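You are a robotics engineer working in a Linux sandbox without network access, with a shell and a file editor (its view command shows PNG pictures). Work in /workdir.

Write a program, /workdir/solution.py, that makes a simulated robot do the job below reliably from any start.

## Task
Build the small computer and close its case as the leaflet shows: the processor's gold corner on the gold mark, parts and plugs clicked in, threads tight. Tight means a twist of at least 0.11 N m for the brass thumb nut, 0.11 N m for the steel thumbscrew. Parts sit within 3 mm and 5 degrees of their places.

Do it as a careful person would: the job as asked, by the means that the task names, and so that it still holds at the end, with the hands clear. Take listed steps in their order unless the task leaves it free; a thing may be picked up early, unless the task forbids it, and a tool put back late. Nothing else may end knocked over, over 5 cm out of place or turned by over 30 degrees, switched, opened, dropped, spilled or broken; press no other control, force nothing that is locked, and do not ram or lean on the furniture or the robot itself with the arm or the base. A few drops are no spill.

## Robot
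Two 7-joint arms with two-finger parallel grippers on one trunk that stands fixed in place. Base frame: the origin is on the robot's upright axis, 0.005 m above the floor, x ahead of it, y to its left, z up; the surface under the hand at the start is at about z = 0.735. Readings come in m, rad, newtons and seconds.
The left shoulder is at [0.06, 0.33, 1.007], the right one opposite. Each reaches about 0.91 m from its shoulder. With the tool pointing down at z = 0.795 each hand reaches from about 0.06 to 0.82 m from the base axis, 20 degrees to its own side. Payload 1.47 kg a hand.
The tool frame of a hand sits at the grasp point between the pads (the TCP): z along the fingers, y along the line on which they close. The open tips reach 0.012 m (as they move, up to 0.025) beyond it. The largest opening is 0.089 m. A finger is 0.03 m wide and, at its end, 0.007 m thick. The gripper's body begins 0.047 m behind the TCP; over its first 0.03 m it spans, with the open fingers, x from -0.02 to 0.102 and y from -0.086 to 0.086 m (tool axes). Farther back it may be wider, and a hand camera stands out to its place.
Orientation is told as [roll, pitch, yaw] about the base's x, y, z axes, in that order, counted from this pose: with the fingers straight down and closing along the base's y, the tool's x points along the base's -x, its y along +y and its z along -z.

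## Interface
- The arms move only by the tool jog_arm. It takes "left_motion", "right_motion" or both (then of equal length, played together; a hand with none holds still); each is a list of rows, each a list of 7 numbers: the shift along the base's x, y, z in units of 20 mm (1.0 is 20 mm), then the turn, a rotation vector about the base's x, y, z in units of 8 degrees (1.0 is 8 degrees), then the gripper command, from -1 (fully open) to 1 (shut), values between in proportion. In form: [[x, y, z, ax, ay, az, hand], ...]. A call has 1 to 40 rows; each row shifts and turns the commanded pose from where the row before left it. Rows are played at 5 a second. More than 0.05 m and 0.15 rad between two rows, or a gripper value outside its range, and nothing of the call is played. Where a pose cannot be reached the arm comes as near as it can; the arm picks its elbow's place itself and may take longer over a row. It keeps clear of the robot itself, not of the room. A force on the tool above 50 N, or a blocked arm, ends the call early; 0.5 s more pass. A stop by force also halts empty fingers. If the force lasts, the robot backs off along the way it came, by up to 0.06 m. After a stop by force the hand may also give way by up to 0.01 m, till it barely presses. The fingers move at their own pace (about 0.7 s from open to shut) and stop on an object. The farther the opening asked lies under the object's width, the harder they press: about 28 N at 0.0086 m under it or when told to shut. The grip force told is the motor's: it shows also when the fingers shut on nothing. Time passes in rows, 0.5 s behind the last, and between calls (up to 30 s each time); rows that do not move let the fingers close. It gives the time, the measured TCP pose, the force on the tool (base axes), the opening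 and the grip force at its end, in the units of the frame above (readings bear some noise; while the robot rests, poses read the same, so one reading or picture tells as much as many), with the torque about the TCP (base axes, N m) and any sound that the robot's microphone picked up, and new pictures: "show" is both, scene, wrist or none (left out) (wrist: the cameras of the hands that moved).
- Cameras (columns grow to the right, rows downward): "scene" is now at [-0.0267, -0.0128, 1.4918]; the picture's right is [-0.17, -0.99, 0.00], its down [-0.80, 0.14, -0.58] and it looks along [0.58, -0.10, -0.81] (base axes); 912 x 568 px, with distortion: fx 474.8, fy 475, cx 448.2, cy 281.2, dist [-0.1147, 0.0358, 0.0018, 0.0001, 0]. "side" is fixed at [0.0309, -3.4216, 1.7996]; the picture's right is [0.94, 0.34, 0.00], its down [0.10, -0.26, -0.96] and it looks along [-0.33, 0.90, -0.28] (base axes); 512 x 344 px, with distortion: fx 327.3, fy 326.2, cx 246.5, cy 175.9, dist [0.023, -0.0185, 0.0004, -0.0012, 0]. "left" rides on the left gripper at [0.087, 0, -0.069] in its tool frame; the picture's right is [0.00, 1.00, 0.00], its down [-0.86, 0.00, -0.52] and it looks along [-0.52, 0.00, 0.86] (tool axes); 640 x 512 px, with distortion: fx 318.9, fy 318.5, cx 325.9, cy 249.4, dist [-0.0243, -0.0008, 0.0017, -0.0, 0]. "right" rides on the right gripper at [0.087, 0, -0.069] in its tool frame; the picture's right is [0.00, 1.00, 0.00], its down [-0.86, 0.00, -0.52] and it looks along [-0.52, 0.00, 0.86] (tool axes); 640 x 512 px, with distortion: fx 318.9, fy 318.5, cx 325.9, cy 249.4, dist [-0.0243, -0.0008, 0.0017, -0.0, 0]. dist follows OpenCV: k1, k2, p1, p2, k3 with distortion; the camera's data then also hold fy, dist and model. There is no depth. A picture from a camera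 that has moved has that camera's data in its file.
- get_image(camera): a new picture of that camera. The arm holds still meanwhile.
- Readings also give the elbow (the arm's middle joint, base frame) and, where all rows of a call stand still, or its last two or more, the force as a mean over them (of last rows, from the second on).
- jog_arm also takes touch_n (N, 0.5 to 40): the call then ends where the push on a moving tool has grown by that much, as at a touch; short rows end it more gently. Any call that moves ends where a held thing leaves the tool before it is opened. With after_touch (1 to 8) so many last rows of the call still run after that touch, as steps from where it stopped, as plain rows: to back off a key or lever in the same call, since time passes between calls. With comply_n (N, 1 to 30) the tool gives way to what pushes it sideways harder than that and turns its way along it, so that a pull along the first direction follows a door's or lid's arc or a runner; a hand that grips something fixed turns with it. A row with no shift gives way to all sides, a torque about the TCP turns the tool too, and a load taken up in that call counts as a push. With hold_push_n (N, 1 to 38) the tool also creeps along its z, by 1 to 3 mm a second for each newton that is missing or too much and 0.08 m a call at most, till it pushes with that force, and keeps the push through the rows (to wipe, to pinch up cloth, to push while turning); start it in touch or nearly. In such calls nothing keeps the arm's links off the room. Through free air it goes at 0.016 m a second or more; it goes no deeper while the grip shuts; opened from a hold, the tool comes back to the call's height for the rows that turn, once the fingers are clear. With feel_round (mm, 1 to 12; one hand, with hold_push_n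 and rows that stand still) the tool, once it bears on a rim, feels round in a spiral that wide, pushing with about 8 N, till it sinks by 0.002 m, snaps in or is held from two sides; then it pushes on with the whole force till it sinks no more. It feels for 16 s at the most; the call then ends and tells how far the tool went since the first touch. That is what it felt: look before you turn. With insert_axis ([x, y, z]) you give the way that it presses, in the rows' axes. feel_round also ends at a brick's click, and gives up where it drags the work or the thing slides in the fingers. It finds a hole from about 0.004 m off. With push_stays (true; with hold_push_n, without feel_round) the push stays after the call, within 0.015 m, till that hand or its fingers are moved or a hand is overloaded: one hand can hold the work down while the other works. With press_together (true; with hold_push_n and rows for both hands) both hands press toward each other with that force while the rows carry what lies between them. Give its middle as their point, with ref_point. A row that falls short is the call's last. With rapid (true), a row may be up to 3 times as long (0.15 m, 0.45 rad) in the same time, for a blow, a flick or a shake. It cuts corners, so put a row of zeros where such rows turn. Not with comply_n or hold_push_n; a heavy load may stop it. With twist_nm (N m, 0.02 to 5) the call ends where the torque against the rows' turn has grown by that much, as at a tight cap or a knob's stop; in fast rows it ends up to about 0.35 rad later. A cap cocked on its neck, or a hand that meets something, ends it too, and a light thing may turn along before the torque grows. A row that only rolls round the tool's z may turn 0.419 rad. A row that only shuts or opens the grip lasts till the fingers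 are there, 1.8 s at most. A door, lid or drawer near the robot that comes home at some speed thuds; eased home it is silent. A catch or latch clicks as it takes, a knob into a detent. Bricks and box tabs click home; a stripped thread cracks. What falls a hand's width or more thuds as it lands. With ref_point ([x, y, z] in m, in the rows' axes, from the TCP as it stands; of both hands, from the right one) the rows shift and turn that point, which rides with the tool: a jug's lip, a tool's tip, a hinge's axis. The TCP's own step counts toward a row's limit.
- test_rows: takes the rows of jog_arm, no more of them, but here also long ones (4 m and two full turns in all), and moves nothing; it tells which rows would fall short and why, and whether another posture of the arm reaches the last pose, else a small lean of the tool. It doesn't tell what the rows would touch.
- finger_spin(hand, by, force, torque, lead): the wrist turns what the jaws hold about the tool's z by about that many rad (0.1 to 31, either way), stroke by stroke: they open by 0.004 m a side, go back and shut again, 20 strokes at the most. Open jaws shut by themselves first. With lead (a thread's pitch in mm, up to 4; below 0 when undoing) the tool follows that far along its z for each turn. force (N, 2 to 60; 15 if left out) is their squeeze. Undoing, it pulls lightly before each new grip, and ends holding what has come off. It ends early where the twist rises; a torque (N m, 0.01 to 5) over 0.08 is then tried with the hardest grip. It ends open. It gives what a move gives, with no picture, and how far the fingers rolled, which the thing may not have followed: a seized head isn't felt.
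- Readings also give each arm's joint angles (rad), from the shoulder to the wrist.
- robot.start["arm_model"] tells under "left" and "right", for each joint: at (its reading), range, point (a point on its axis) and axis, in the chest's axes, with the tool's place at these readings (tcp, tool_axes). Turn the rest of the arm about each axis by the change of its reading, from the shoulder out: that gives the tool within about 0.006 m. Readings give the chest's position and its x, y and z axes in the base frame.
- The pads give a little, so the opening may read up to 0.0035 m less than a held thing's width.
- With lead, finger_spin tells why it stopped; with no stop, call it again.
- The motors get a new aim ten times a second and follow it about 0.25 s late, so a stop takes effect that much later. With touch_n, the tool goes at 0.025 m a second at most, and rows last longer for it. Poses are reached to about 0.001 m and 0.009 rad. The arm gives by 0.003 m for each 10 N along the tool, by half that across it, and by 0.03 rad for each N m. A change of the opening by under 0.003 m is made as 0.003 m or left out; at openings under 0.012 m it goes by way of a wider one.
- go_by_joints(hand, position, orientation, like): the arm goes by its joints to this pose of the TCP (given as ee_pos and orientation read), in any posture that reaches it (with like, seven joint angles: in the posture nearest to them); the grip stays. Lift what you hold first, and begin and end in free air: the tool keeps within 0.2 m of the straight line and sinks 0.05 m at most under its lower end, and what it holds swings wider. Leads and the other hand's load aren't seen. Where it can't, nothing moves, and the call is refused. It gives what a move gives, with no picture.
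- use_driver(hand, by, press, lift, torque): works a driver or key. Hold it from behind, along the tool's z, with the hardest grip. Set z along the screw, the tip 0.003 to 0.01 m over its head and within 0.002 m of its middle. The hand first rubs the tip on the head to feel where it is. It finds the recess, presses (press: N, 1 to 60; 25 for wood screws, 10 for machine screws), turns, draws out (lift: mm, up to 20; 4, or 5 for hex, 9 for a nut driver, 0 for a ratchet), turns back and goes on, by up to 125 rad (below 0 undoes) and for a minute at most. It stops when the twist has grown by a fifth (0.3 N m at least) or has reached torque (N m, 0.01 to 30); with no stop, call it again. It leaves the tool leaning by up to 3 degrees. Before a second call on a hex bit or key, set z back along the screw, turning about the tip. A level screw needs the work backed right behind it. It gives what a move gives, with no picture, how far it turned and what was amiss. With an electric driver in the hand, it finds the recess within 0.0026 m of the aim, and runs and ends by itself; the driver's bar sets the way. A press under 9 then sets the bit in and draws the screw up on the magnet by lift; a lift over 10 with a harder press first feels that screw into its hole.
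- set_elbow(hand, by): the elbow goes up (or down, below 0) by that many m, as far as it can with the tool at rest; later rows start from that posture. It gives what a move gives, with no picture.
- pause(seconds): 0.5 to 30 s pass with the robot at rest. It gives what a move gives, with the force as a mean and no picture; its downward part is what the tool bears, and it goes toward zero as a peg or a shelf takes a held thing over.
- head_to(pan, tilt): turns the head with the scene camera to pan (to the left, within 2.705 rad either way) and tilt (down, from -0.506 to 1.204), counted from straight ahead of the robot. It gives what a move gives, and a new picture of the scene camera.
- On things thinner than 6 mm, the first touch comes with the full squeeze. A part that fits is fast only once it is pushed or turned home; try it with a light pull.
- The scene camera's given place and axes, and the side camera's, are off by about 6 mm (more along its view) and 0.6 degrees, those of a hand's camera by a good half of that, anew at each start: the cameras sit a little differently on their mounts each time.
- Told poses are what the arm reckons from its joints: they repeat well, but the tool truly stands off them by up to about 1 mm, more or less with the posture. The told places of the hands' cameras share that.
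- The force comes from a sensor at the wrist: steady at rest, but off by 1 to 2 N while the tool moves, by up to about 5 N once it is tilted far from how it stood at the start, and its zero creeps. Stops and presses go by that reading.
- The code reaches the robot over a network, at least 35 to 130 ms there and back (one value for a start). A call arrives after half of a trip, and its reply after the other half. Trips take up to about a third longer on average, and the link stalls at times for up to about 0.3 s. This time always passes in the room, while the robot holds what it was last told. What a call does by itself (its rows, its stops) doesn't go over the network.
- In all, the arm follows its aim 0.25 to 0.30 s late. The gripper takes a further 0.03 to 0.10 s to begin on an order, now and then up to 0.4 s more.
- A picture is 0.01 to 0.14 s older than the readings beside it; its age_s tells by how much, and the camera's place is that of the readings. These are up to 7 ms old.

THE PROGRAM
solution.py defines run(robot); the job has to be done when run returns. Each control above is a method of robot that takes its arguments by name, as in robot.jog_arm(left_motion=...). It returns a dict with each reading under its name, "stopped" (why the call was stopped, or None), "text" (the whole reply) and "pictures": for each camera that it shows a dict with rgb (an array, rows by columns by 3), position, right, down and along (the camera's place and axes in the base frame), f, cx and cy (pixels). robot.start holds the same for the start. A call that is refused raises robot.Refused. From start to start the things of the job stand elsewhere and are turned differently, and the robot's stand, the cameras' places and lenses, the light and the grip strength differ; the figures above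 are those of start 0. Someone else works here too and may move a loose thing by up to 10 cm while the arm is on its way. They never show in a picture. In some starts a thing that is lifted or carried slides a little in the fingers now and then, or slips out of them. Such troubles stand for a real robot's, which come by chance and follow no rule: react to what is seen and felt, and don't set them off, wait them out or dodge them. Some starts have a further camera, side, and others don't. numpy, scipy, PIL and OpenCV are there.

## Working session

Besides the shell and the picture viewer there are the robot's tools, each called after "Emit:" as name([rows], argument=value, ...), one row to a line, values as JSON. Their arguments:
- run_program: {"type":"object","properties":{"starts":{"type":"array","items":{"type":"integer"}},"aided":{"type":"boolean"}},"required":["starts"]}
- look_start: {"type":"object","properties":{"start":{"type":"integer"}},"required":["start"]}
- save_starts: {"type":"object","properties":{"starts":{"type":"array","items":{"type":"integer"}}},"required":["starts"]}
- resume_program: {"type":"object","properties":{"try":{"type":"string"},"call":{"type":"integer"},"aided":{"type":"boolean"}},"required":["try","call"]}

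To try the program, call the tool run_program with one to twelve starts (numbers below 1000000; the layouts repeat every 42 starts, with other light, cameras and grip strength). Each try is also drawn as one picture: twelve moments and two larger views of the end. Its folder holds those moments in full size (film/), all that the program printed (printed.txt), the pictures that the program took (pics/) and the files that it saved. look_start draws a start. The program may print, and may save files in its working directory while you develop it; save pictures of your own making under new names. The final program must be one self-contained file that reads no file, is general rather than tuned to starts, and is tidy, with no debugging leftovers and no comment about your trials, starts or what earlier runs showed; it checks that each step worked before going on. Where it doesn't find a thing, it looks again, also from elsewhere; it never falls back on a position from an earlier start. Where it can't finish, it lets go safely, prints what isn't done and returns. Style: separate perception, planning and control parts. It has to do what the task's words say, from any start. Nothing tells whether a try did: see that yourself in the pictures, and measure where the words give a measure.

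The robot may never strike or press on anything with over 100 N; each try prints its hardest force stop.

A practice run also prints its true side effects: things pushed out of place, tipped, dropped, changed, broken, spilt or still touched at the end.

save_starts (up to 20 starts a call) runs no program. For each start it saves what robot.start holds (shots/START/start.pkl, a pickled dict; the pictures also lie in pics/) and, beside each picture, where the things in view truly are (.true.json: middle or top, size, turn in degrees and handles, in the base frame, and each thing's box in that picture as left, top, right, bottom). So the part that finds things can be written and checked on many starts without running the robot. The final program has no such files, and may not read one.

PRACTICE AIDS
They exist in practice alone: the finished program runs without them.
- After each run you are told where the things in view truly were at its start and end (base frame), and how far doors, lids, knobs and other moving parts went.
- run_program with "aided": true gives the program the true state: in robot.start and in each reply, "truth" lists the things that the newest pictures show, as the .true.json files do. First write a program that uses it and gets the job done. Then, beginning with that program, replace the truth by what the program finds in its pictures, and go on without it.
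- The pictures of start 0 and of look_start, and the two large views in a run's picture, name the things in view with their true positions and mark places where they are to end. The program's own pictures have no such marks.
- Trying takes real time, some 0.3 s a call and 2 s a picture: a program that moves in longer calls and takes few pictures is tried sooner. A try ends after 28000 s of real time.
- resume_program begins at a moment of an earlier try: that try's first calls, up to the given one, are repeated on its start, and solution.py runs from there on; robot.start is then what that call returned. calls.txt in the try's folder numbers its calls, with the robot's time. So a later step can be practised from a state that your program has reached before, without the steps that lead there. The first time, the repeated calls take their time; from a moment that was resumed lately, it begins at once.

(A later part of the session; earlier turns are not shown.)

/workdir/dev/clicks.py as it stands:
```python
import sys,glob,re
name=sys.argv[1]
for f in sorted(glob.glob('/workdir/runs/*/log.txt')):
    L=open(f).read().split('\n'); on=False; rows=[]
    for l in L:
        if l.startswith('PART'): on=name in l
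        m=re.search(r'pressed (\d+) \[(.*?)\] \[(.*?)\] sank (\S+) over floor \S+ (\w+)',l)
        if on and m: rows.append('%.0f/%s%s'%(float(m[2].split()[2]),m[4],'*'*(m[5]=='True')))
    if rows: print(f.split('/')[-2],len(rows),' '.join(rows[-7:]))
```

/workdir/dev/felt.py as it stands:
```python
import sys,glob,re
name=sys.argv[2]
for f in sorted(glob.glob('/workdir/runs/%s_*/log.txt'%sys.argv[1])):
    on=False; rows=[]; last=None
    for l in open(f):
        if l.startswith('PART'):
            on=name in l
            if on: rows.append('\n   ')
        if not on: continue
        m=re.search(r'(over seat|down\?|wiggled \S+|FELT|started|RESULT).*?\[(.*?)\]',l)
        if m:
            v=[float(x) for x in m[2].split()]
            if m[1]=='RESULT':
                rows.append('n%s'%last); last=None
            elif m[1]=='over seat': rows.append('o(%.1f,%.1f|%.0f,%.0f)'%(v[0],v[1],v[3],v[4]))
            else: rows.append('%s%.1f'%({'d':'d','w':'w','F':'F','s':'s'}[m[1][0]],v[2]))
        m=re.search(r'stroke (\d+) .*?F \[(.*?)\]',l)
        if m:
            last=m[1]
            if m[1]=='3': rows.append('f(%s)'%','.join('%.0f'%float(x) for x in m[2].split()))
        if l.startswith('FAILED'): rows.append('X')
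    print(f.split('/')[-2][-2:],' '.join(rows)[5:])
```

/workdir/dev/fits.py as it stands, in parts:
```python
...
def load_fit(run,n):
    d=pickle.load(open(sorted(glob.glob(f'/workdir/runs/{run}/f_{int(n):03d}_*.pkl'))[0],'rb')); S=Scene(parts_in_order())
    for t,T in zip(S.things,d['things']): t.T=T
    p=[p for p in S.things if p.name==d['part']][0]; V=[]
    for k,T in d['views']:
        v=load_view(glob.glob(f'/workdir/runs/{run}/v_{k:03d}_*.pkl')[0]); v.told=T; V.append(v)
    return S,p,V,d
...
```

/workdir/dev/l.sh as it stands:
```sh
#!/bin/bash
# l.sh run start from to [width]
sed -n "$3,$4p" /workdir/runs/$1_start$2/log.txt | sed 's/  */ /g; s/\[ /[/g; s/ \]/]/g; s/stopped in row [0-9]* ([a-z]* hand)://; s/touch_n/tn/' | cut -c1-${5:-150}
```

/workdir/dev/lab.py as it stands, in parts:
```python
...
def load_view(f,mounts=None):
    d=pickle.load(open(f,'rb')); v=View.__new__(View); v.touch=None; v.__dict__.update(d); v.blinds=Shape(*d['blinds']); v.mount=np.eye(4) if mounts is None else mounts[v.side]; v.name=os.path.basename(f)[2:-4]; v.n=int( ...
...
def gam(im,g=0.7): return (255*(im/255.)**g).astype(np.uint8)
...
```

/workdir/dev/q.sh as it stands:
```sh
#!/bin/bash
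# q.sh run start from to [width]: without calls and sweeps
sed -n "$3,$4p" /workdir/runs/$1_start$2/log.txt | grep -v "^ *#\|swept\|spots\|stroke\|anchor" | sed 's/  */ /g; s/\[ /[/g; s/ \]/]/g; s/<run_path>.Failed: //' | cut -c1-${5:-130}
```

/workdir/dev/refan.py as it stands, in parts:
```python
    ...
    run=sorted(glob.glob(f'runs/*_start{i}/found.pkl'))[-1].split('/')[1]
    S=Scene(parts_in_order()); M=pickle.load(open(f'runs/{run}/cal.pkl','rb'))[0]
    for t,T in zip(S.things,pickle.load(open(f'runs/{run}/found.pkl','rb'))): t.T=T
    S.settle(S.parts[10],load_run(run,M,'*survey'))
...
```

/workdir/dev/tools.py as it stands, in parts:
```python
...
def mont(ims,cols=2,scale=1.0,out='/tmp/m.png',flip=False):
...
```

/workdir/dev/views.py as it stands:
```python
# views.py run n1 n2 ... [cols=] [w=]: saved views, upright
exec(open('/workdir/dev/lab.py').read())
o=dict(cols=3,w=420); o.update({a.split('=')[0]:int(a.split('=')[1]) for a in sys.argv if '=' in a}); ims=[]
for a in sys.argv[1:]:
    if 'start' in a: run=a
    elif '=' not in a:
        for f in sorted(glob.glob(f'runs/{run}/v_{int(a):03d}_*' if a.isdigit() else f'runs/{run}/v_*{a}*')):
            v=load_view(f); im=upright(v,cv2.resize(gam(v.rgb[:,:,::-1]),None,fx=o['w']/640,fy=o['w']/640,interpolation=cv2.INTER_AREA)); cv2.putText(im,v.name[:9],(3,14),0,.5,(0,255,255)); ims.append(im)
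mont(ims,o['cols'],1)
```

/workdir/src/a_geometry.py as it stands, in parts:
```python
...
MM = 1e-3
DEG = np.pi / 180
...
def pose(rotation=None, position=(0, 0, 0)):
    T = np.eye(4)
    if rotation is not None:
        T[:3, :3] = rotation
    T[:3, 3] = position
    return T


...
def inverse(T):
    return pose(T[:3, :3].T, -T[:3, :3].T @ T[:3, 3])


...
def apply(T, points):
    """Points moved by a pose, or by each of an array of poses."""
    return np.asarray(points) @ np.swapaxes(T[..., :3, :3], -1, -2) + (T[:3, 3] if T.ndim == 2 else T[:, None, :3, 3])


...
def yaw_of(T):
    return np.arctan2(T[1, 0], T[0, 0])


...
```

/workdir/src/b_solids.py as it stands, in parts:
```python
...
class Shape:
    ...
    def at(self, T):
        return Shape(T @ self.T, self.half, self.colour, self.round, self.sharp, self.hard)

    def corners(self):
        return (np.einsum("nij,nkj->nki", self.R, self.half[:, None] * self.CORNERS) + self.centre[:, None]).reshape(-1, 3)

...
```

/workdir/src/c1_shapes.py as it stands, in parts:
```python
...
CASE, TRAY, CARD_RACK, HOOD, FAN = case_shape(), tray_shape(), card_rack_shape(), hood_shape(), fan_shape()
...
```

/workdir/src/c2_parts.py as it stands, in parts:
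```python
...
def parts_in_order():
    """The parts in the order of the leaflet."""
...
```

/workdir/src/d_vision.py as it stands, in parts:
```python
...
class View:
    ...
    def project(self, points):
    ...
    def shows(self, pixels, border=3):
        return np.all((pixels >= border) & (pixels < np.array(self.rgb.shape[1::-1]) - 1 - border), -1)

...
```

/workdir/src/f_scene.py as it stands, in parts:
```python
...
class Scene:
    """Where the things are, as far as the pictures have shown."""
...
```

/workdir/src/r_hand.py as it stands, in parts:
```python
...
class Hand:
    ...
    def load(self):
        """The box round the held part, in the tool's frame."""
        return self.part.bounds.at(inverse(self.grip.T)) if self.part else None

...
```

```bash
cd /workdir && dev/q.sh 018 26 405 700 125 | sed 's/front thumb nut//' | awk 'NR<=28 || /FAILED|pick|follow|aside|hand over/' | head -60; grep -n "search front thumb\|search rear thumb" runs/018_start26/log.txt | head -4 | cut -c1-150
```

```text
search  (0.25 s0.34 c0.44 n163 [338. -120.])
search  (0.19 s0.23 c0.51 n161 [351. -118.]) (0.09 s0.19 c0.20 n122 [745. 11.]) (0.07 s0.24 c0.13 n56 [496. 42
search 
search 
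 settle  0.33 0.39 [-0.03 1.1 -0.17 1.76 -0. -0.23] [-2.48 0.16 -0.06 2.3 -5.56 0.22]
search  (0.33 s0.41 c0.51 n212 [337. -125.])
search  (0.12 s0.22 c0.24 n165 [323. -119.]) (0.11 s0.29 c0.09 n82 [425. -235.]) (0.07 s0.24 c0.13 n56 [496. 4
search 
search 
 settle  0.41 0.42 [-0.01 0.01 0.05 0.05 -0. -0.01] [-1.31 0.12 0.21 -0.59 -0.55 -0.06]
 pick left 10 cost 10.04 width 8.0 open 20.7 [333.6 -130.2 766.6 -168.1 0. 3.6]
 follow  near 0.34 far 0.44 c 0.09 n 85 moved [9.57 -4.28 -0.03 0. 0. -4.42]
search  (0.30 s0.31 c0.67 n174 [337. -122.]) (0.07 s0.15 c0.46 n48 [301. 200.]) (0.04 s0.30 c0.28 n16 [317. 20
search  (0.17 s0.18 c0.68 n123 [352. -117.]) (0.10 s0.24 c0.21 n64 [333. 176.])
search 
search 
 settle  0.33 0.37 [0.02 0. 0.11 -0.4 0. 0.05] [-1.16 -0.38 0.4 0.2 -10.14 0.02]
search  (0.16 s0.21 c0.46 n254 [343. -119.])
search  (0.16 s0.42 c0.07 n88 [427. -237.]) (0.09 s0.13 c0.37 n232 [346. -112.])
search 
search 
FAILED the  was not found
PART  cpu 144
search  (0.31 s0.34 c0.60 n91 [343. -121.]) (0.07 s0.18 c0.41 n47 [303. 196.])
search  (0.24 s0.37 c0.57 n60 [358. -125.])
search 
search 
 settle  0.58 0.51 [-0.82 2.23 -6.39 9.25 -0. -1.19] [-0.75 2.03 -5.85 7.79 -5.05 0.75]
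 pick left 10 cost 10.40 width 8.0 open 11.0 [333. -124.6 764.6 -180. 0. -177.4]
 follow  near 0.35 far 0.37 c 0.50 n 113 moved [-1.35 0.92 -0.04 -0. 0. 2.69]
 pick left 10 cost 11.19 width 8.0 open 12.2 [340.6 -127.4 764.2 168.1 0. -173.6]
 follow  near 0.50 far 0.54 c 0.50 n 88 moved [-3.36 0.27 0.01 0. -0. 6.97]
 pick right 4 cost 7.98 width 8.0 open 12.2 [341.9 -120.7 763.6 180. 7.3 15.]
 follow  near 0.16 far 0.27 c 0.34 n 102 moved [8.34 -8.47 0.02 -0. -0. -10.72]
FAILED the  was not found
 pick left 10 cost 8.97 width 8.0 open 16.8 [333.2 -124.7 766.1 -180. 0. -175.7]
 follow  near 0.25 far 0.46 c 0.58 n 104 moved [11.53 -1.92 0.03 -0. 0. 5.04]
 pick left 10 cost 8.95 width 8.0 open 20.7 [332.5 -128.9 764.3 180. 24.2 -170.7]
 follow  near 0.56 far 0.55 c 0.58 n 87 moved [-1.04 5.12 0.01 -0. -0. 1.11]
 pick left 10 cost 8.95 width 8.0 open 16.8 [337. -123.1 763.7 -180. -14. 10.4]
 follow  near 0.38 far 0.31 c 0.41 n 99 moved [-3.54 0.27 0.06 -0. 0. 2.94]
FAILED the fingers met something
77:search rear thumb nut (0.66 s0.72 c0.62 n237 [ 322. -167.]) (0.66 s0.72 c0.62 n237 [ 322. -167.]) (0.13 s0.32 c0.12 n156 [ 367. -115.])
79:search rear thumb nut (0.22 s0.27 c0.54 n207 [ 324. -148.]) (0.19 s0.20 c0.62 n174 [ 348. -130.]) (0.09 s0.19 c0.16 n187 [351.  45.])
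81:search rear thumb nut
85:search front thumb nut (0.25 s0.36 c0.39 n216 [ 337. -129.]) (0.10 s0.18 c0.24 n156 [749.   4.]) (0.09 s0.19 c0.20 n217 [235. -93.])
```

```bash
cd /workdir && ls runs/018_start26 | grep "f_.*front-thumb" | tr '\n' ' '; ls runs/018_start24 | grep "f_.*thumb-nut" | tr '\n' ' '; python3 dev/fits.py 018_start26 $(ls runs/018_start26 | grep "f_.*front-thumb" | cut -d_ -f2 | sort -n | head -8) 018_start24 $(ls runs/018_start24 | grep "f_.*front-thumb" | cut -d_ -f2 | sort -n | head -7) size=280 cols=5 pad=35
```

```text
f_315_front-thumb-nut.pkl f_383_front-thumb-nut.pkl f_425_front-thumb-nut.pkl f_431_front-thumb-nut.pkl f_473_front-thumb-nut.pkl f_478_front-thumb-nut.pkl f_483_front-thumb-nut.pkl f_499_front-thumb-nut.pkl f_540_front-thumb-nut.pkl f_580_front-thumb-nut.pkl f_597_front-thumb-nut.pkl f_602_front-thumb-nut.pkl f_607_front-thumb-nut.pkl f_614_front-thumb-nut.pkl f_621_front-thumb-nut.pkl f_627_front-thumb-nut.pkl f_635_front-thumb-nut.pkl f_649_front-thumb-nut.pkl f_754_front-thumb-nut.pkl f_136_rear-thumb-nut.pkl f_141_rear-thumb-nut.pkl f_148_rear-thumb-nut.pkl f_163_rear-thumb-nut.pkl f_270_rear-thumb-nut.pkl f_275_front-thumb-nut.pkl f_292_front-thumb-nut.pkl f_306_front-thumb-nut.pkl f_321_front-thumb-nut.pkl f_336_front-thumb-nut.pkl f_350_front-thumb-nut.pkl f_390_front-thumb-nut.pkl f_402_front-thumb-nut.pkl f_407_front-thumb-nut.pkl f_414_front-thumb-nut.pkl f_427_front-thumb-nut.pkl f_532_front-thumb-nut.pkl 
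```

View /tmp/m.png

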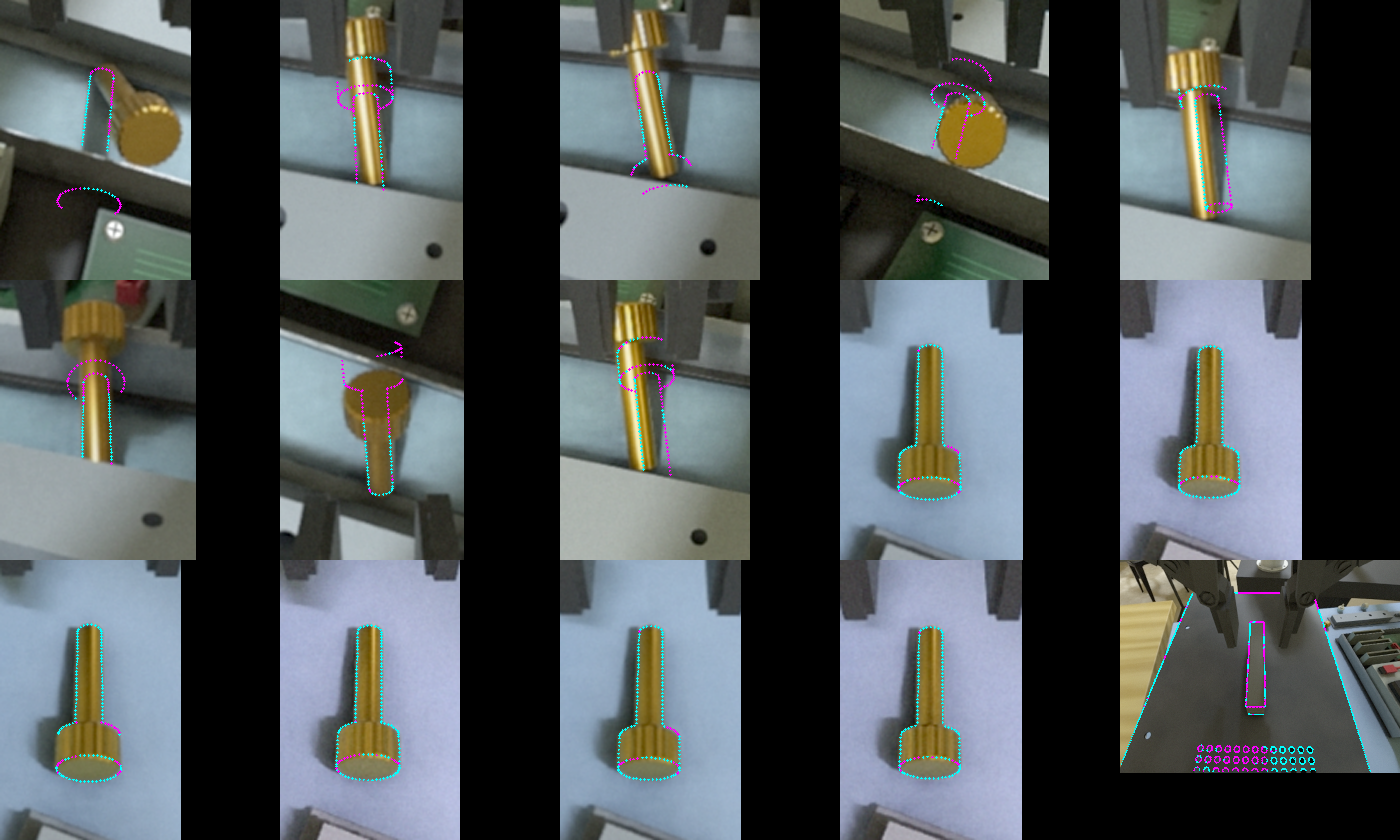

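```bash
cd /workdir && dev/l.sh 018 24 405 560 150 | grep "pick \|tn': 6\|FAILED\|follow" | head -24; dev/q.sh 018 24 170 260 | grep -v "^search.*nut *$" | head -24
```

```text
 follow rear thumb nut near 0.86 far 0.91 c 0.57 n 58 moved [-0.34 -0.29 -0.55 0. 0.23 0.]
 pick right 5 cost 4.36 width 8.0 open 25.9 [412.3 -200.3 762.2 180. -7.3 121.3]
 follow front thumb nut near 0.84 far 0.85 c 0.72 n 135 moved [-0.26 -0.19 -0.07 0. 0. 0.32]
 #277 t=647.4 R jog {'tn': 6} p [413.5 -202.3 778.3] err [1.4 -1.9 16.1] F [-0.8 -1.1 2.1] w 26.0  TOUCH 
FAILED <run_path>.Failed: the fingers met something
 pick left 5 cost 4.55 width 8.0 open 25.9 [412.1 -200. 762.2 180. -7.3 121.8]
 follow front thumb nut near 0.89 far 0.88 c 0.80 n 128 moved [0.28 0.31 0.01 -0.01 -0.01 -0.43]
 #294 t=691.2 L jog {'tn': 6} p [412.9 -202.4 777.4] err [0.6 -2.6 15.2] F [0.6 0. 0.9] w 25.6  TOUCH 
FAILED <run_path>.Failed: the fingers met something
 pick right 7 cost 5.45 width 8.0 open 25.9 [418.8 -210.9 760.9 180. 0. 121.7]
 follow front thumb nut near 0.81 far 0.82 c 0.72 n 127 moved [-0.08 -0.1 -0.03 -0. -0. 0.03]
 #308 t=729.7 R jog {'tn': 6} p [419.4 -210.9 770.6] err [0.7 0.1 9.8] F [0. -0.4 1.1] w 26.0  TOUCH 
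FAILED <run_path>.Failed: the fingers met something
 pick left 7 cost 5.58 width 8.0 open 25.9 [418.8 -210.9 760.8 180. 0. 122.]
 follow front thumb nut near 0.87 far 0.88 c 0.80 n 136 moved [0.68 0.37 0.06 -0.01 -0.01 -0.41]
 #323 t=768.4 L jog {'tn': 6} p [420.6 -212.4 769.1] err [1.3 -1.8 8.2] F [-0.4 0.2 0.5] w 25.6  TOUCH 
FAILED <run_path>.Failed: the fingers met something
 pick right 5 cost 7.35 width 8.0 open 25.9 [412.1 -200.1 762.2 180. -7.3 121.9]
 follow front thumb nut near 0.85 far 0.85 c 0.74 n 135 moved [-0.03 0.1 -0.06 0. 0. -0.49]
 #338 t=806.1 R jog {'tn': 6} p [413.4 -202.1 778.1] err [1.4 -2.1 16.] F [-0.5 -1.1 2.5] w 26.0  TOUCH 
FAILED <run_path>.Failed: the fingers met something
 pick left 5 cost 7.55 width 8.0 open 25.9 [412.1 -200. 762.2 180. -7.3 121.8]
 follow front thumb nut near 0.88 far 0.89 c 0.78 n 128 moved [0.78 0.19 0.04 -0.01 -0. -0.39]
 #352 t=844.1 L jog {'tn': 6} p [413.7 -202.4 777.2] err [0.9 -2.5 15.] F [-0.4 0.3 0.8] w 25.6  TOUCH 
 seat cost 0.03 open 75.9 [508.6 83.2 806.7 -180. -0.1 12.]
REFUSED left go_by_joints [-1.32 -0.76 0.81 1.59 -1.11 -0.59 2.48] {'hand': array('left', dtype='<U4'), 'position': array([0.55, 0
 watch 
 follow cooler near 0.49 far 0.49 c 0.70 n 708 moved [-0.14 0.16 -0.34 -0. -0.57 0.22]
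 over seat [0.7 -0.19 19.98 0.12 -0.56 -0.12]
 down? [-0.02 -0.29 0.27 0.23 -0.1 -0.12]
 FELT cooler [-0.02 -0.29 0.27 0.23 -0.1 -0.12]
 follow cooler near 0.55 far 0.56 c 0.69 n 650 moved [0.19 0.13 -0.26 -0.31 0.5 -0.16]
 RESULT cooler [-0.02 -0.02 -0.26 0.2 -0.55 -0.16]
PART rear thumb nut cpu 58
FAILED the fingers have no room to take the rear thumb nut
PART rear thumb nut cpu 74
search rear thumb nut (0.55 s0.83 c0.79 n49 [407. -192.])
search rear thumb nut (0.20 s0.27 c0.45 n102 [287. 71.]) (0.19 s0.38 c0.75 n38 [400. -178.])
 settle rear thumb nut 0.85 0.89 [0.03 -0.02 0.19 -0.08 -0. 0.01] [0.34 -0.11 0.08 -0.47 -0.03 -0.05]
FAILED the fingers have no room to take the rear thumb nut
PART rear thumb nut cpu 91
search rear thumb nut (0.48 s0.85 c0.72 n44 [407. -192.])
search rear thumb nut (0.20 s0.35 c0.29 n85 [322. -118.]) (0.20 s0.26 c0.45 n103 [287. 71.]) (0.07 s0.25 c0.31 n37 [405. -176.])
 settle rear thumb nut 0.87 0.91 [0.02 -0.13 0.07 -0.22 -0. 0.03] [0.34 -0.07 -0.11 0.07 1.16 0.01]
FAILED the fingers have no room to take the rear thumb nut
PART rear thumb nut cpu 107
search rear thumb nut (0.59 s0.65 c0.61 n100 [270. 71.]) (0.58 s0.81 c0.80 n52 [407. -192.])
search rear thumb nut (0.21 s0.28 c0.44 n104 [287. 71.]) (0.10 s0.32 c0.34 n38 [405. -176.]) (0.05 s0.16 c0.57 n31 [398. -599.])
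```

```bash
cd /workdir && python3 dev/views.py 018_start24 275 292 cols=2 w=560
```

```text
(no output)
```

View /tmp/m.png

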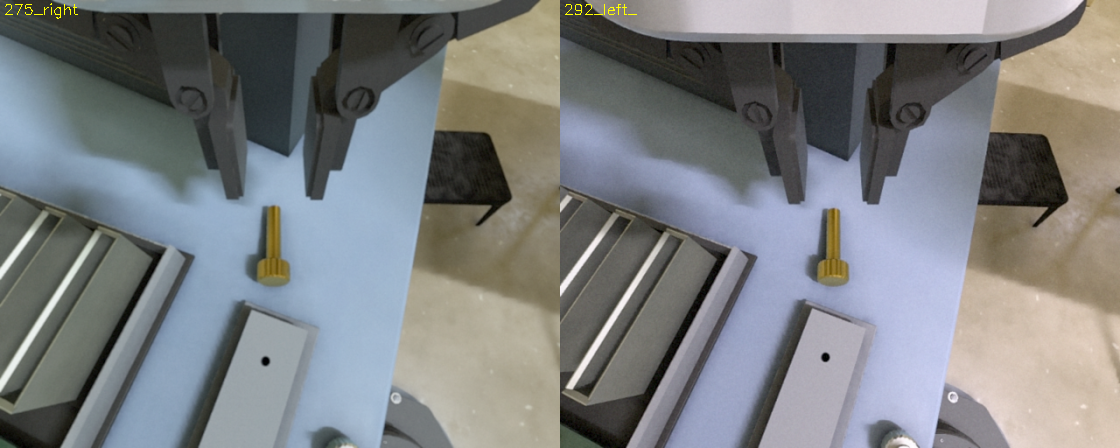

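```bash
cd /workdir && dev/q.sh 018 24 560 640 | grep -v "^search" | head -12; cat > /tmp/a.py <<'E'
import sys; sys.argv=['x']
exec(open('/workdir/dev/fits.py').read())
S,p,V,d=load_fit('018_start24',275); H0=S.hood.T
S2,p2,V2,d2=load_fit('018_start24',390); H1=d2['T']
print(H0[:3,3]*1e3,yaw_of(H0)/DEG,H1[:3,3]*1e3,yaw_of(H1)/DEG)
for pos,rpy in (((413.5,-202.3,778.3),(180,-7.3,121.3)),((412.9,-202.4,777.4),(180,-7.3,121.8)),((419.4,-210.9,770.6),(180,0,121.7)),((420.6,-212.4,769.1),(180,0,122))):
    T=pose(Rotation.from_euler('xyz',np.array(rpy)*DEG).as_matrix(),np.array(pos)*MM)
    for H in (H0,H1):
        c=apply(inverse(T),HOOD[:1].at(H).corners())*1e3; c=c[c[:,2]<-30]
        print(c[np.linalg.norm(c[:,:2],axis=1).argmin()],end=' ')
    print()
E
python3 /tmp/a.py; dev/l.sh 018 24 415 419 200
```

```text
REFUSED left go_by_joints [-0.47 -0.57 -0.1 2.45 -1.36 -0.22 0.92] {'hand': array('left', dtype='<U4'), 'position': array([0.52, 0
 settle front thumb nut 0.35 0.40 [-0.34 0.23 0. -0. 0. -0.] [-2.41 2.05 -1.01 2.63 3.02 -0.]
 settle front thumb nut 0.89 0.90 [0.03 0. -0.02 0.02 -0. -0.] [0.39 -0.04 -0.22 0.08 0.91 0.01]
 pick right 0 cost 0.38 width 17.4 open 35.3 [613.1 -353.6 887. 180. 0. 3.4]
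 follow hood near 0.49 far 0.49 c 0.89 n 740 moved [0.16 0.26 -0.22 0. 0.05 -0.12]
 pick right 7 cost 8.13 width 8.0 open 25.9 [418.8 -210.9 760.8 -180. 0. 121.7]
 follow front thumb nut near 0.82 far 0.83 c 0.75 n 127 moved [0.14 -0.21 -0.07 0. 0. -0.02]
 follow front thumb nut near 0.74 far 0.73 c 0.55 n 159 moved [-0.89 -0.1 0.67 0.03 -1.64 0.1]
 hand over 0 cost 3.50 + 0.58 [432.3 187.1 835.5 179.9 -42.2 90.1] [432.2 243.5 864.1 141.9 19.6 23.2]
 follow front thumb nut near 0.81 far 0.77 c 0.53 n 64 moved [-0.25 -1.57 0.79 1.08 -0.27 0.25]
 seat cost 0.75 open 35.9 [465.3 74. 829.3 180. -0.2 -108.]
 watch 
[ 613.67 -363.62  733.91] -86.60174886539 [ 613.76 -363.35  733.69] -86.71705129893212
[-46.73 -10.4  -80.51] [-46.43  -9.72 -80.42] 
[-46.75 -10.33 -81.42] [-46.46  -9.65 -81.34] 
[-46.09 -11.3  -81.62] [-45.78 -10.62 -81.57] 
[-44.12 -11.76 -83.12] [-43.82 -11.08 -83.07] 
 follow front thumb nut near 0.84 far 0.85 c 0.72 n 135 moved [-0.26 -0.19 -0.07 0. 0. 0.32]
 #276 t=645.3 R jog p [414. -204.8 797.] err [-0.4 -0.6 0.1] F [0.1 -1.2 0.5] w 26.0 
 #277 t=647.4 R jog {'tn': 6} p [413.5 -202.3 778.3] err [1.4 -1.9 16.1] F [-0.8 -1.1 2.1] w 26.0  TOUCH 
 #278 t=650.5 R jog {'tn': 7} p [416.3 -209.2 832.8] err [-0.6 -0.9 -0.1] F [-0.3 -1. 0.5] w 26.0 
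FAILED <run_path>.Failed: the fingers met something
```

```bash
cd /workdir && python3 dev/felt.py 018 'heat sink' | tr -d '\n' | sed 's/\([23][0-9] o\)/\n\1/g'; echo; python3 dev/clicks.py 'heat sink' | grep 018; for s in 22 23 24 25 27 28 30; do echo -n "$s: "; grep "follow heat sink" runs/018_start$s/log.txt | awk '{printf "%s/%s ", $5, $11}'; echo; done; dev/l.sh 018 30 655 684 160
```

```text
22 o(0.6,0.1|-2,-4) o(0.3,-0.6|-0,-1) d4.4 w3.9 w3.5 w3.6 w3.5 X     o(-1.6,0.1|-0,4) o(-0.2,0.3|-0,1) d2.4 w2.2 F0.2 nNone
23 o(1.5,-0.8|-1,-2) d3.3 w3.2 w3.1 F3.1 nNone
24 o(0.6,-0.5|-2,-1) d1.4 F1.5 nNone
25 o(-0.2,-0.5|1,-2) d2.4 w2.2 F0.6 nNone26 
27 o(-1.4,-0.5|-1,2) d1.4 F1.0 nNone
28 o(-1.1,0.3|1,0) d2.3 w2.1 F0.5 nNone29 
30 o(1.2,-0.2|0,-1) d1.4 F1.1 X     o(-1.4,-1.1|1,0) d2.1 w1.8 F0.3 nNone31 X     o(-0.6,0.2|-0,0) d3.0 w0.4 F-0.1 nNone X     o(0.5,-0.6|0,-0) d3.9 w3.8 w2.1 F1.3 nNone
018_start22 4 7/0.4 11/0.2 17/0.4 19/1.1*
018_start23 6 8/0.1 11/0.0 17/0.4 22/0.2 25/0.1 29/2.2*
018_start24 10 21/0.1 6/0.1 12/0.1 16/0.3 22/0.4 27/0.1 29/2.2*
018_start25 3 7/0.2 11/0.7 15/0.8*
018_start27 9 17/0.3 21/0.1 7/0.1 12/0.1 17/0.3 21/0.1 26/0.9*
018_start28 3 8/0.4 11/0.1 15/1.3*
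018_start30 16 32/0.0 35/0.0 45/0.0 6/0.2 12/0.2 17/0.2 19/0.9*
018_start31 31 17/0.1 23/0.2 6/0.1 12/-0.0 16/0.2 21/0.1 26/1.1*
22: 0.64/650 0.52/943 0.54/945 0.52/909 0.50/964 0.55/1146 
23: 0.60/643 0.53/1270 0.59/1164 
24: 0.57/649 0.48/1409 0.49/1203 
25: 0.64/671 0.51/1218 0.66/1165 
27: 0.55/142 0.58/172 0.64/683 0.48/1390 0.44/1142 
28: 0.61/669 0.58/1322 0.58/1130 
30: 0.45/616 0.66/647 0.44/1317 0.44/1146 0.43/887 0.42/250 0.74/498 0.71/663 0.65/956 
 #467 t=975.2 L jog p [436.2 157.7 781.8] err [1.3 -0.3 4.9] F [1.5 0. 9.5] w 32.0 
 pressed 12 [1.4 -0.6 10.1] [-0.13 -0.09 0.] sank 0.2 over floor 3.0 False
 #468 t=976.5 L jog p [436.3 157.6 781.7] err [1.6 -0.4 7.9] F [-0.6 1.5 16.3] w 32.0 
 pressed 17 [-0.7 0.9 16.9] [-0.04 -0.08 0.03] sank 0.1 over floor 2.9 False
 #469 t=977.8 L jog p [436.2 157.6 781.5] err [2.4 -1. 10.3] F [0.2 0.4 20.3] w 32.0 
 pressed 22 [0.1 -0.2 20.9] [-0.03 -0.11 0.] sank 0.2 over floor 2.7 False
 #470 t=979.2 L jog p [436.4 157.5 781.9] err [0.2 -0.1 0.4] F [-0.1 0.8 2.9] w 32.0 
 FELT heat sink [0.61 -0.49 1.06 0.04 -0.32 -0.05]
 #471 t=980.5 L jog p [436.2 157.4 781.9] err [0.5 -0.4 2.1] F [0.4 0.9 4.3] w 32.0 
 pressed 7 [0.3 0.3 4.9] [-0.09 -0.07 0.] sank 0.0 over floor 6.0 False
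 #472 t=981.7 L jog p [436.3 157.5 781.7] err [1.3 -0.7 5.3] F [-0.1 0.3 10.5] w 32.0 
 pressed 12 [-0.2 -0.3 11.1] [-0.15 -0.06 0.01] sank 0.2 over floor 5.8 False
 #473 t=982.9 L jog p [436.2 157.6 781.5] err [2.1 -0.5 7.9] F [-0.1 0.5 16.9] w 32.0 
 pressed 17 [-0.2 -0.1 17.5] [-0.11 -0.05 0.01] sank 0.2 over floor 5.6 False
 #474 t=984.1 L jog p [436.1 157.6 781.5] err [2.6 -0.6 10.1] F [0.4 0.5 20.8] w 32.0 
 pressed 22 [0.3 -0.1 21.4] [-0.06 -0.07 0.01] sank 0.0 over floor 5.6 False
 #475 t=985.4 L jog p [436. 157.6 781.2] err [3.1 -0.7 12.4] F [-2.7 0.6 27.1] w 32.0 
 pressed 27 [-2.8 0. 27.7] [-0.02 -0.34 -0.01] sank 0.3 over floor 5.3 False
 #476 t=986.6 L jog p [436. 157.6 781.2] err [5. -0.6 14.9] F [0. 1.1 31.2] w 32.0 
 pressed 32 [-0.1 0.5 31.8] [-0.04 -0.42 -0.06] sank 0.0 over floor 5.3 False
 #477 t=987.9 L jog p [436. 157.6 781.2] err [5.6 -1.1 17.4] F [1.5 -0.4 34.7] w 32.0 
 pressed 37 [1.4 -1. 35.3] [-0.02 -0.39 -0.05] sank 0.0 over floor 5.3 False
 #478 t=989.1 L jog p [436. 157.6 781.2] err [5.9 -0.7 20.4] F [-1.3 1.1 44.2] w 32.0 
 pressed 42 [-1.4 0.5 44.8] [-0.24 -0.4 -0.08] sank 0.0 over floor 5.3 False
 #479 t=990.8 L jog p [435.9 157.5 781.4] err [-0.1 -0.1 0.2] F [-0.1 0.8 -0.1] w 32.0 
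 follow heat sink near 0.44 far 0.46 c 0.57 n 1146 moved [0.61 -0.75 2.34 2.77 -5.35 0.54]
 #482 t=992.4 L jog {'tn': 14} p [435.8 157.7 781.3] err [-0.2 0.1 -3.2] F [1.5 0.6 -10.4] w 32.0 {'heard': 'snap'}
FAILED <run_path>.Failed: the heat sink stuck aslant in its seat
PART heat sink cpu 100
 #483 t=993.7 L jog {'tn': 14} p [435.5 156.1 788.8] err [-0.5 -1.5 -5.7] F [3.1 -3.3 -16.6] w 32.0 
```

```bash
cd /workdir && echo 24; dev/q.sh 018 24 915 975 140 | grep -v pressed | head -24; echo 27; python3 dev/felt.py 018 'power plug' | grep -A1 "^2[37]"; echo 28;  python3 dev/felt.py 018 'hood' | grep -v "^.. $"; echo 31; dev/l.sh 018 31 1246 1258 160;  dev/l.sh 018 31 1786 1796 160
```

```text
24
 follow left memory module near 0.81 far 0.82 c 0.49 n 279 moved [0.04 -0.24 -0.04 0.12 0.11 -0.16]
 RESULT left memory module [-0.04 -0.2 -0.04 0.14 0.08 -0.16]
PART right memory module cpu 233
 pick left 1 cost 2.54 width 6.8 open 24.7 [441.6 510.8 782.8 -180. 0. 17.5]
 follow card holder near 0.48 far 0.48 c 0.34 n 506 moved [0.7 -1.45 0. 0. -0. -0.02]
 follow right memory module near 0.41 far 0.56 c 0.37 n 130 moved [4.07 7.5 -0.02 -0. -0. -0.4]
 pick left 1 cost 2.53 width 6.8 open 24.7 [446.4 516.8 782.7 -180. 0. 17.1]
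 follow card holder near 0.45 far 0.46 c 0.35 n 548 moved [0.25 -0.2 0. -0. -0. 0.]
 follow right memory module near 0.34 far 0.51 c 0.24 n 126 moved [-3.19 4.83 0.06 0. -0.01 0.25]
 pick left 1 cost 2.53 width 6.8 open 24.7 [439.4 514. 782.8 -180. 0. 17.7]
 follow card holder near 0.49 far 0.49 c 0.31 n 503 moved [-0.42 0.33 0. 0. 0. 0.03]
 follow right memory module near 0.34 far 0.62 c 0.37 n 132 moved [5.54 7.89 0.09 0. -0. -0.17]
 pick left 1 cost 2.53 width 6.8 open 24.7 [447.7 517.3 782.9 -180. 0. 17.4]
 follow card holder near 0.45 far 0.45 c 0.28 n 550 moved [0.24 -0.2 0. -0. 0. -0.01]
 follow right memory module near 0.35 far 0.47 c 0.33 n 126 moved [-3.12 4.63 0.05 0. -0.01 0.27]
FAILED it could not be told where the right memory module lies
PART right memory module cpu 235
 pick left 1 cost 2.53 width 6.8 open 24.7 [439.3 513.9 782.8 -180. 0. 17.8]
 follow card holder near 0.49 far 0.49 c 0.30 n 502 moved [-0.19 0.02 0. -0. -0. -0.01]
 follow right memory module near 0.32 far 0.60 c 0.35 n 128 moved [-3.41 5.07 0.07 0. -0.01 -0.18]
 seat cost 2.50 open 11.1 [524.8 10.7 793.6 -180. 0. 12.]
 watch 
 follow right memory module near 0.67 far 0.68 c 0.44 n 341 moved [1.83 -0.28 -0.11 -0.17 -0.16 0.47]
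 over seat [1.62 0.05 26.27 -0.18 -0.15 -0.17]
27
23 o(2.4,-0.4|0,-0) d5.6 w3.8 w3.8 F3.7 nNone X 
    X 
--
27 o(-0.6,-1.0|-1,-0) d8.7 w8.1 w6.5 w6.9 w6.9 X 
    o(-1.8,2.7|1,1) o(-2.2,0.8|-0,2) d8.8 w8.0 d8.0 w4.2 F4.0 nNone
28
22 o(1.1,0.3|-0,-0) d1.1 F1.1 nNone
24 o(1.3,0.9|0,0) d0.7 F0.7 nNone
25 o(0.8,-1.3|0,-0) d0.6 F0.6 nNone
27 X 
    X 
    o(1.9,-1.1|-0,-0) d-0.0 F-0.0 nNone
28 o(1.5,-0.4|0,0) d18.2 w15.6 d11.3 w8.8 d8.0 w8.0 w8.0 X 
    o(-0.5,4.4|1,0) o(0.5,1.0|0,-0) d1.4 F1.4 nNone
30 o(1.4,0.3|0,-0) d0.7 F0.7 nNone
31 o(-0.2,-0.2|-0,-0) d4.9 w3.5 d1.7 F1.7 nNone
31
 #875 t=1688.7 L jog p [457. -97.1 839.] err [-0.1 0.2 0.3] F [-1.5 2.3 1.] w 9.6 
 #876 t=1689.7 R jog p [453.9 -148.8 833.1] err [-0.1 -0.1 0.7] F [-2.5 0. 0.8] w 28.1 
 #877 t=1691.2 R jog p [446.2 -210.1 923.4] err [0.2 -0.2 -0.1] F [-2.4 0.4 0.6] w 28.1 
 seat cost 0.64 open 17.1 [454.6 -68.3 808. -180. 21.6 -7.4]
 #878 t=1694.0 R go_ p [399.7 -429.8 1130.6] err [-0.3 0.2 0.6] F [0. -0.2 0.7] w 28.1 
 #879 t=1696.1 L jog {'tn': 7} p [466.3 -85.8 840.4] err [11.7 -17.5 15.] F [-0.2 -1.1 -1.2] w 8.9  TOUCH 
FAILED <run_path>.Failed: the left hand was stopped on its way
PART data plug cpu 209
 #880 t=1697.4 L jog {'tn': 14} p [466.3 -85.4 850.1] err [0. 0.4 -0.3] F [0.1 -1. -1.8] w 8.9 
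 seat cost 0.64 open 17.1 [454.6 -68.3 808. -180. 21.6 -7.4]
 #881 t=1700.1 L jog {'tn': 7} p [455.6 -67.6 825.7] err [1. 0.7 0.3] F [0. -0.7 -1.3] w 8.9 
 #882 t=1701.4 R jog p [399.9 -429.6 1130.3] err [-0.1 0.4 0.3] F [0.2 0. 0.9] w 0.0 
 #883 t=1707.9 R go_ p [328.1 -193.8 1053.] err [-0.1 0.6 -0.3] F [2.4 -0.7 1.8] w 0.0 
 #1264 t=2459.8 R go_ p [438.8 -232. 966.3] err [54.3 -12.3 -59.7] F [-0.4 0.4 6.1] w 0.0 stopped (right hand): the held thing left the tool {'UNLIKE': [-0.06, 
 #1265 t=2466.6 R jog p [382.4 -222.2 1017.6] err [-2.1 -2.5 -8.4] F [0.2 -0.5 0.7] w 0.0 
 #1266 t=2469.4 R go_ p [494.1 150.3 935.6] err [0.2 -0.5 0.2] F [-3.5 0. 0.4] w 0.0 
 #1267 t=2470.7 L jog p [400. 339.4 1130.7] err [-0. -0.6 0.7] F [-0.2 -0.6 -0.5] w 36.0 
 #1268 t=2472.9 R go_ p [536.8 -162.5 1131.] err [0. -0.5 -0.1] F [-2. -0.2 0.5] w 0.0 
 #1269 t=2475.7 R go_ p [401. -430. 1130.2] err [1. 0. 0.2] F [0.2 -0.6 0.7] w 0.0 
FAILED <run_path>.Failed: the left arm has no free way
PART right thumbscrew cpu 278
 #1270 t=2478.0 R go_ p [586. -271. 1270.6] err [0.6 0.5 -0.4] F [-2.5 -0.1 2.2] w 0.0 
 #1271 t=2480.3 R go_ p [354.7 -281.2 995.5] err [0.2 0.3 -0.2] F [0.3 -0.4 1.2] w 0.0 
 #1273 t=2483.3 R go_ p [486.7 -100.4 1161.8] err [1.1 0.9 -0.2] F [-3.2 -0.1 1.7] w 0.0 
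```

```bash
cd /workdir && grep -B4 "left the tool" runs/0*/log.txt | grep "#" | sed 's/runs\///; s/\/log.txt//; s/  */ /g; s/\[ /[/g; s/err.* w / w /' | cut -c1-110; python3 dev/fits.py 018_start24 $(ls runs/018_start24 | grep "f_.*right-mem" | cut -d_ -f2 | sort -nu | head -3) size=420 cols=3 pad=50
```

```text
012_start0- #161 t=438.7 L jog p [553.7 168.2 873.8]  w 30.4 
012_start0- #162 t=440.3 L jog p [472.7 206.5 938.4]  w 30.4 
012_start0: #164 t=443.5 R go_ p [551.8 50. 919.6]  w 0.0 stopped (right hand): the held thing left the tool {
014_start6- #700 t=1600.1 L jog p [597.2 -28.2 889.2]  w 68.8 
014_start6- #701 t=1602.7 L jog {'touch_n': 6} p [600.9 -29.1 854.5]  w 69.2 
014_start6- #702 t=1604.3 L jog p [601.4 -28.8 855.7]  w 60.0 
014_start6: #703 t=1605.6 L jog p [601.6 -28.8 884.9]  w 20.7 stopped in row 5 (left hand): the held thing lef
015_start8- #5 t=8.6 R jog {'touch_n': 6} p [475.5 80.5 778.4]  w 20.8 
015_start8- #6 t=9.8 R jog p [475.6 80.5 778.5]  w 3.2 
015_start8- #7 t=11.4 R jog p [476.1 81.1 808.1]  w 1.9 
015_start8: #8 t=12.2 R jog p [475.8 80.6 821.4]  w 0.0 stopped in row 1 (right hand): the held thing left the
015_start8- #335 t=512.0 R jog {'touch_n': 6} p [576.7 -125.9 842.9]  w 24.8 
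015_start8- #336 t=513.0 R jog p [576.7 -125.8 843.1]  w 6.7 
015_start8- #337 t=514.6 R jog p [577.1 -125.7 873. ]  w 6.7 
015_start8: #338 t=515.9 R jog p [576.8 -125.9 953.2]  w 0.0 stopped in row 2 (right hand): the held thing lef
017_start1- #80 t=124.2 R jog p [523. -54.1 794.9]  w 37.5 
017_start1: #81 t=126.0 R jog {'touch_n': 3} p [523.4 -53.1 792. ]  w 0.0 stopped in row 6 (right hand): the h
017_start1- #82 t=128.7 L go_ p [399.8 339.7 1130. ]  w 0.0 
017_start1: #83 t=129.8 R jog p [522.6 -53. 839.3]  w 0.0 stopped in row 2 (right hand): the held thing left t
017_start8- #82 t=174.7 R jog p [650.1 42.7 848. ]  w 37.6 
017_start8: #83 t=177.0 R go_ p [645.3 12.9 867.2]  w 0.0 stopped (right hand): the held thing left the tool 
017_start8- #163 t=342.4 L jog p [521.6 371.2 805.8]  w 0.8 
017_start8: #164 t=342.8 L jog p [521.7 371.2 806.3]  w 0.0 stopped in row 1 (left hand): the held thing left 
018_start23- #327 t=665.5 L jog p [516.3 313.1 911.2]  w 22.0 
018_start23- #329 t=670.7 L go_ p [400.4 339.8 1129.9]  w 22.0 
018_start23: #330 t=674.4 R go_ p [442.1 183.5 971. ]  w 0.0 stopped (right hand): the held thing left the too
018_start26- #791 t=1648.5 R jog {'touch_n': 6} p [318.7 200.3 768.9]  w 50.0 {'hardest press of base, trunk o
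018_start26- #792 t=1650.0 R jog p [318.7 200.3 768.8]  w 32.0 {'hardest press of base, trunk or arm so far': 
018_start26- #793 t=1652.1 R jog {'touch_n': 14} p [318.6 199.9 798.9]  w 32.0 {'hardest press of base, trunk 
018_start26: #794 t=1654.0 R go_ p [388.3 133.5 890.6]  w 0.0 stopped (right hand): the held thing left the to
018_start27- #79 t=174.2 R jog p [478.9 9.6 791.3]  w 37.7 
018_start27- #80 t=175.7 R jog {'touch_n': 3} p [478.5 10.2 788.8]  w 37.7 stopped in row 4 (right hand): TOUC
018_start27: #81 t=178.2 R jog p [479. 7. 789.5]  w 0.0 stopped in row 9 (right hand): the held thing left the
018_start29- #67 t=147.2 L go_ p [345.4 232.1 897.6]  w 37.6 
018_start29- #68 t=154.0 L jog p [538.1 210.9 946. ]  w 37.6 
018_start29: #69 t=156.1 L jog p [593.9 143.6 869.5]  w 0.0 stopped in row 8 (left hand): the held thing left 
018_start31- #121 t=276.4 L jog p [594.1 -245.4 776.1]  w 8.3 
018_start31- #122 t=278.5 L jog {'touch_n': 14} p [593.9 -246. 806. ]  w 8.3 
018_start31: #124 t=281.4 L jog p [593.9 -245.1 915.6]  w 0.0 stopped in row 3 (left hand): the held thing lef
018_start31: #125 t=282.2 L go_ p [593.9 -244.9 915.1]  w 0.0 stopped (left hand): the held thing left the too
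018_start31- #1261 t=2454.8 R jog p [482.2 -290.7 776.3]  w 3.6 
018_start31- #1262 t=2456.8 R jog {'touch_n': 14} p [481.6 -290.6 806.4]  w 3.6 
018_start31: #1264 t=2459.8 R go_ p [438.8 -232. 966.3]  w 0.0 stopped (right hand): the held thing left the t
```

View /tmp/m.png

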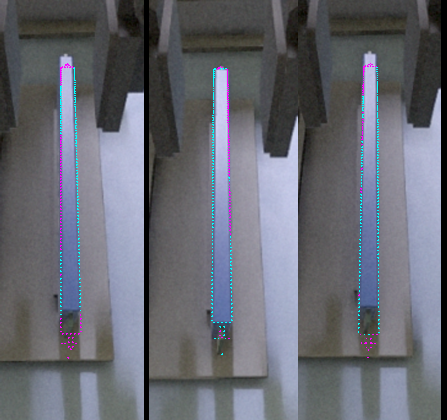

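```bash
cd /workdir && for s in 22 25 28; do ls runs/018_start$s | grep "f_.*left-mem" | tr '\n' ' '; done; python3 - <<'E'
import sys; sys.argv=['x']
exec(open('/workdir/dev/fits.py').read())
ims=[]
for s in (22,25,28,24,27,30):
    run=f'018_start{s}'
    for name in ('left-mem','right-mem'):
        ns=sorted({int(os.path.basename(f).split('_')[1]) for f in glob.glob(f'runs/{run}/f_*{name}*')})
        S,p,V,d=load_fit(run,ns[-2])
        for v in V:
            e=apply(inverse(d['T']),v.eye)
            if abs(e[1])>0.08:
                g=np.dstack(np.broadcast_arrays(np.arange(-75,75,.25)[None],0.7*np.sign(e[1]),np.arange(40,-6,-.25)[:,None]))*MM
                im=gam(cv2.remap(v.rgb[:,:,::-1].copy(),v.project(apply(d['T'],g)).astype(np.float32),None,cv2.INTER_CUBIC))
                cv2.putText(im,'%d %s y%+d'%(s,name[:5],e[1]*1e3),(3,14),0,.5,(0,255,255)); ims.append(im)
mont(ims[:8],2,1)
E
```

```text
f_514_left-memory-module.pkl f_514_left-memory-module_holder.pkl f_530_left-memory-module.pkl f_552_left-memory-module.pkl f_484_left-memory-module.pkl f_484_left-memory-module_holder.pkl f_497_left-memory-module.pkl f_517_left-memory-module.pkl f_464_left-memory-module.pkl f_464_left-memory-module_holder.pkl f_477_left-memory-module.pkl f_498_left-memory-module.pkl 
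```

View /tmp/m.png

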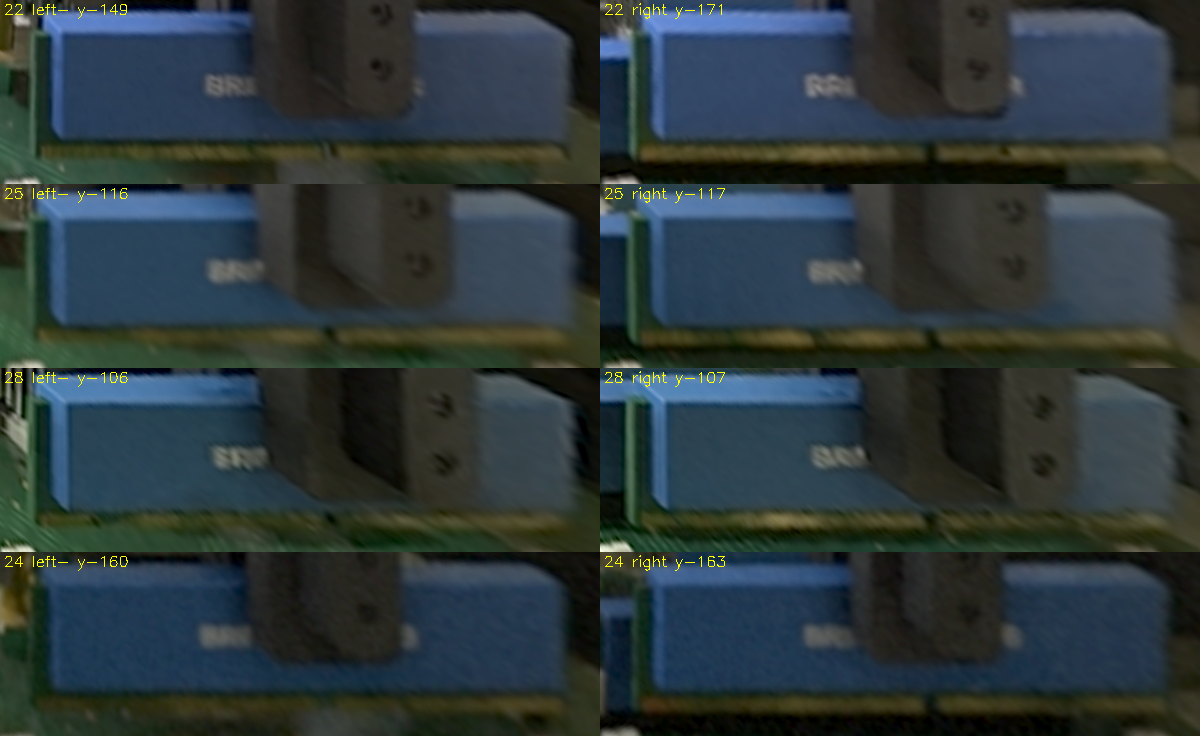

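```bash
cd /workdir && python3 - <<'E'
import sys; sys.argv=['x']
exec(open('/workdir/dev/fits.py').read())
c=[]
for s in (22,25,28,24,27,30,23):
    run=f'018_start{s}'
    M,C=pickle.load(open(f'runs/{run}/cal.pkl','rb')); F=pickle.load(open(f'runs/{run}/found.pkl','rb'))
    S=Scene(parts_in_order())
    for t,T in zip(S.things,F): t.T=T
    p=S.parts[7]
    for f in glob.glob(f'runs/{run}/v_0*')+glob.glob(f'runs/{run}/v_*nut*')+glob.glob(f'runs/{run}/v_*cooler*'):
        v=load_view(f,M); e=apply(inverse(p.T),v.eye)
        if e[1]>0.05 and v.shows(v.project(p.T[:3,3])): c.append((e[1]/np.linalg.norm(e)**2,s,f,M,p.T))
c.sort(key=lambda a:-a[0]); ims=[]
for _,s,f,M,T in c[:4]:
    v=load_view(f,M); e=apply(inverse(T),v.eye)
    g=np.dstack(np.broadcast_arrays(np.arange(-75,75,.25)[None],3.4,np.arange(40,-6,-.25)[:,None]))*MM
    im=gam(cv2.remap(v.rgb[:,:,::-1].copy(),v.project(apply(T,g)).astype(np.float32),None,cv2.INTER_CUBIC)); cv2.putText(im,'%d %s'%(s,(e*1e3).round()),(3,14),0,.5,(0,255,255)); ims.append(im)
mont(ims,2,1)
E
sed -n 1,200p src/b_solids.py | grep -n "def \|\"\"\"" | cut -c1-170
```

```text
3:    """A box, or a cylinder along its own z. Only sharp ones are fitted; only hard ones collide."""
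12:def span(middle, size):
16:def box(x, y, z, colour, **flags):
17:    """A box from its extents in mm; a single number is a size about zero."""
22:def rod(x, y, z, diameter, colour, **flags):
26:def well(x, y, z, wall, colour, **flags):
27:    """Four walls round an opening."""
33:def moved(T, solids):
38:    """A set of solids, held as arrays for casting rays and measuring clearances."""
42:    def __init__(self, T, half, colour, is_round, sharp, hard):
47:    def of(cls, *groups):
51:    def join(cls, shapes):
54:    def __len__(self):
57:    def __getitem__(self, which):
60:    def at(self, T):
63:    def corners(self):
66:    def bounds(self):
67:        """The one box, along the frame's axes, that holds all the solids."""
71:    def distance(self, points):
72:        """How far each point is from the nearest solid, taken as a box."""
76:    def cast(self, origin, rays):
77:        """For each unit ray: the distance to the first solid, its index (-1: none) and the normal there."""
107:    def outline(self, eye, spacing):
108:        """Points on the edges of the sharp solids, spaced by an angle from the eye: place, tangent, solid."""
130:    def clearance(self, other, enough=0.03):
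131:        """A lower bound of the distance to another shape (below 0: they overlap), by separating axes."""
140:        def extent(R, half, is_round):Traceback (most recent call last):
  File "<stdin>", line 18, in <module>
  File "/workdir/dev/tools.py", line 24, in mont
    h=max(i.shape[0] for i in ims); w=max(i.shape[1] for i in ims); rows=-(-len(ims)//cols)
ValueError: max() iterable argument is empty
```

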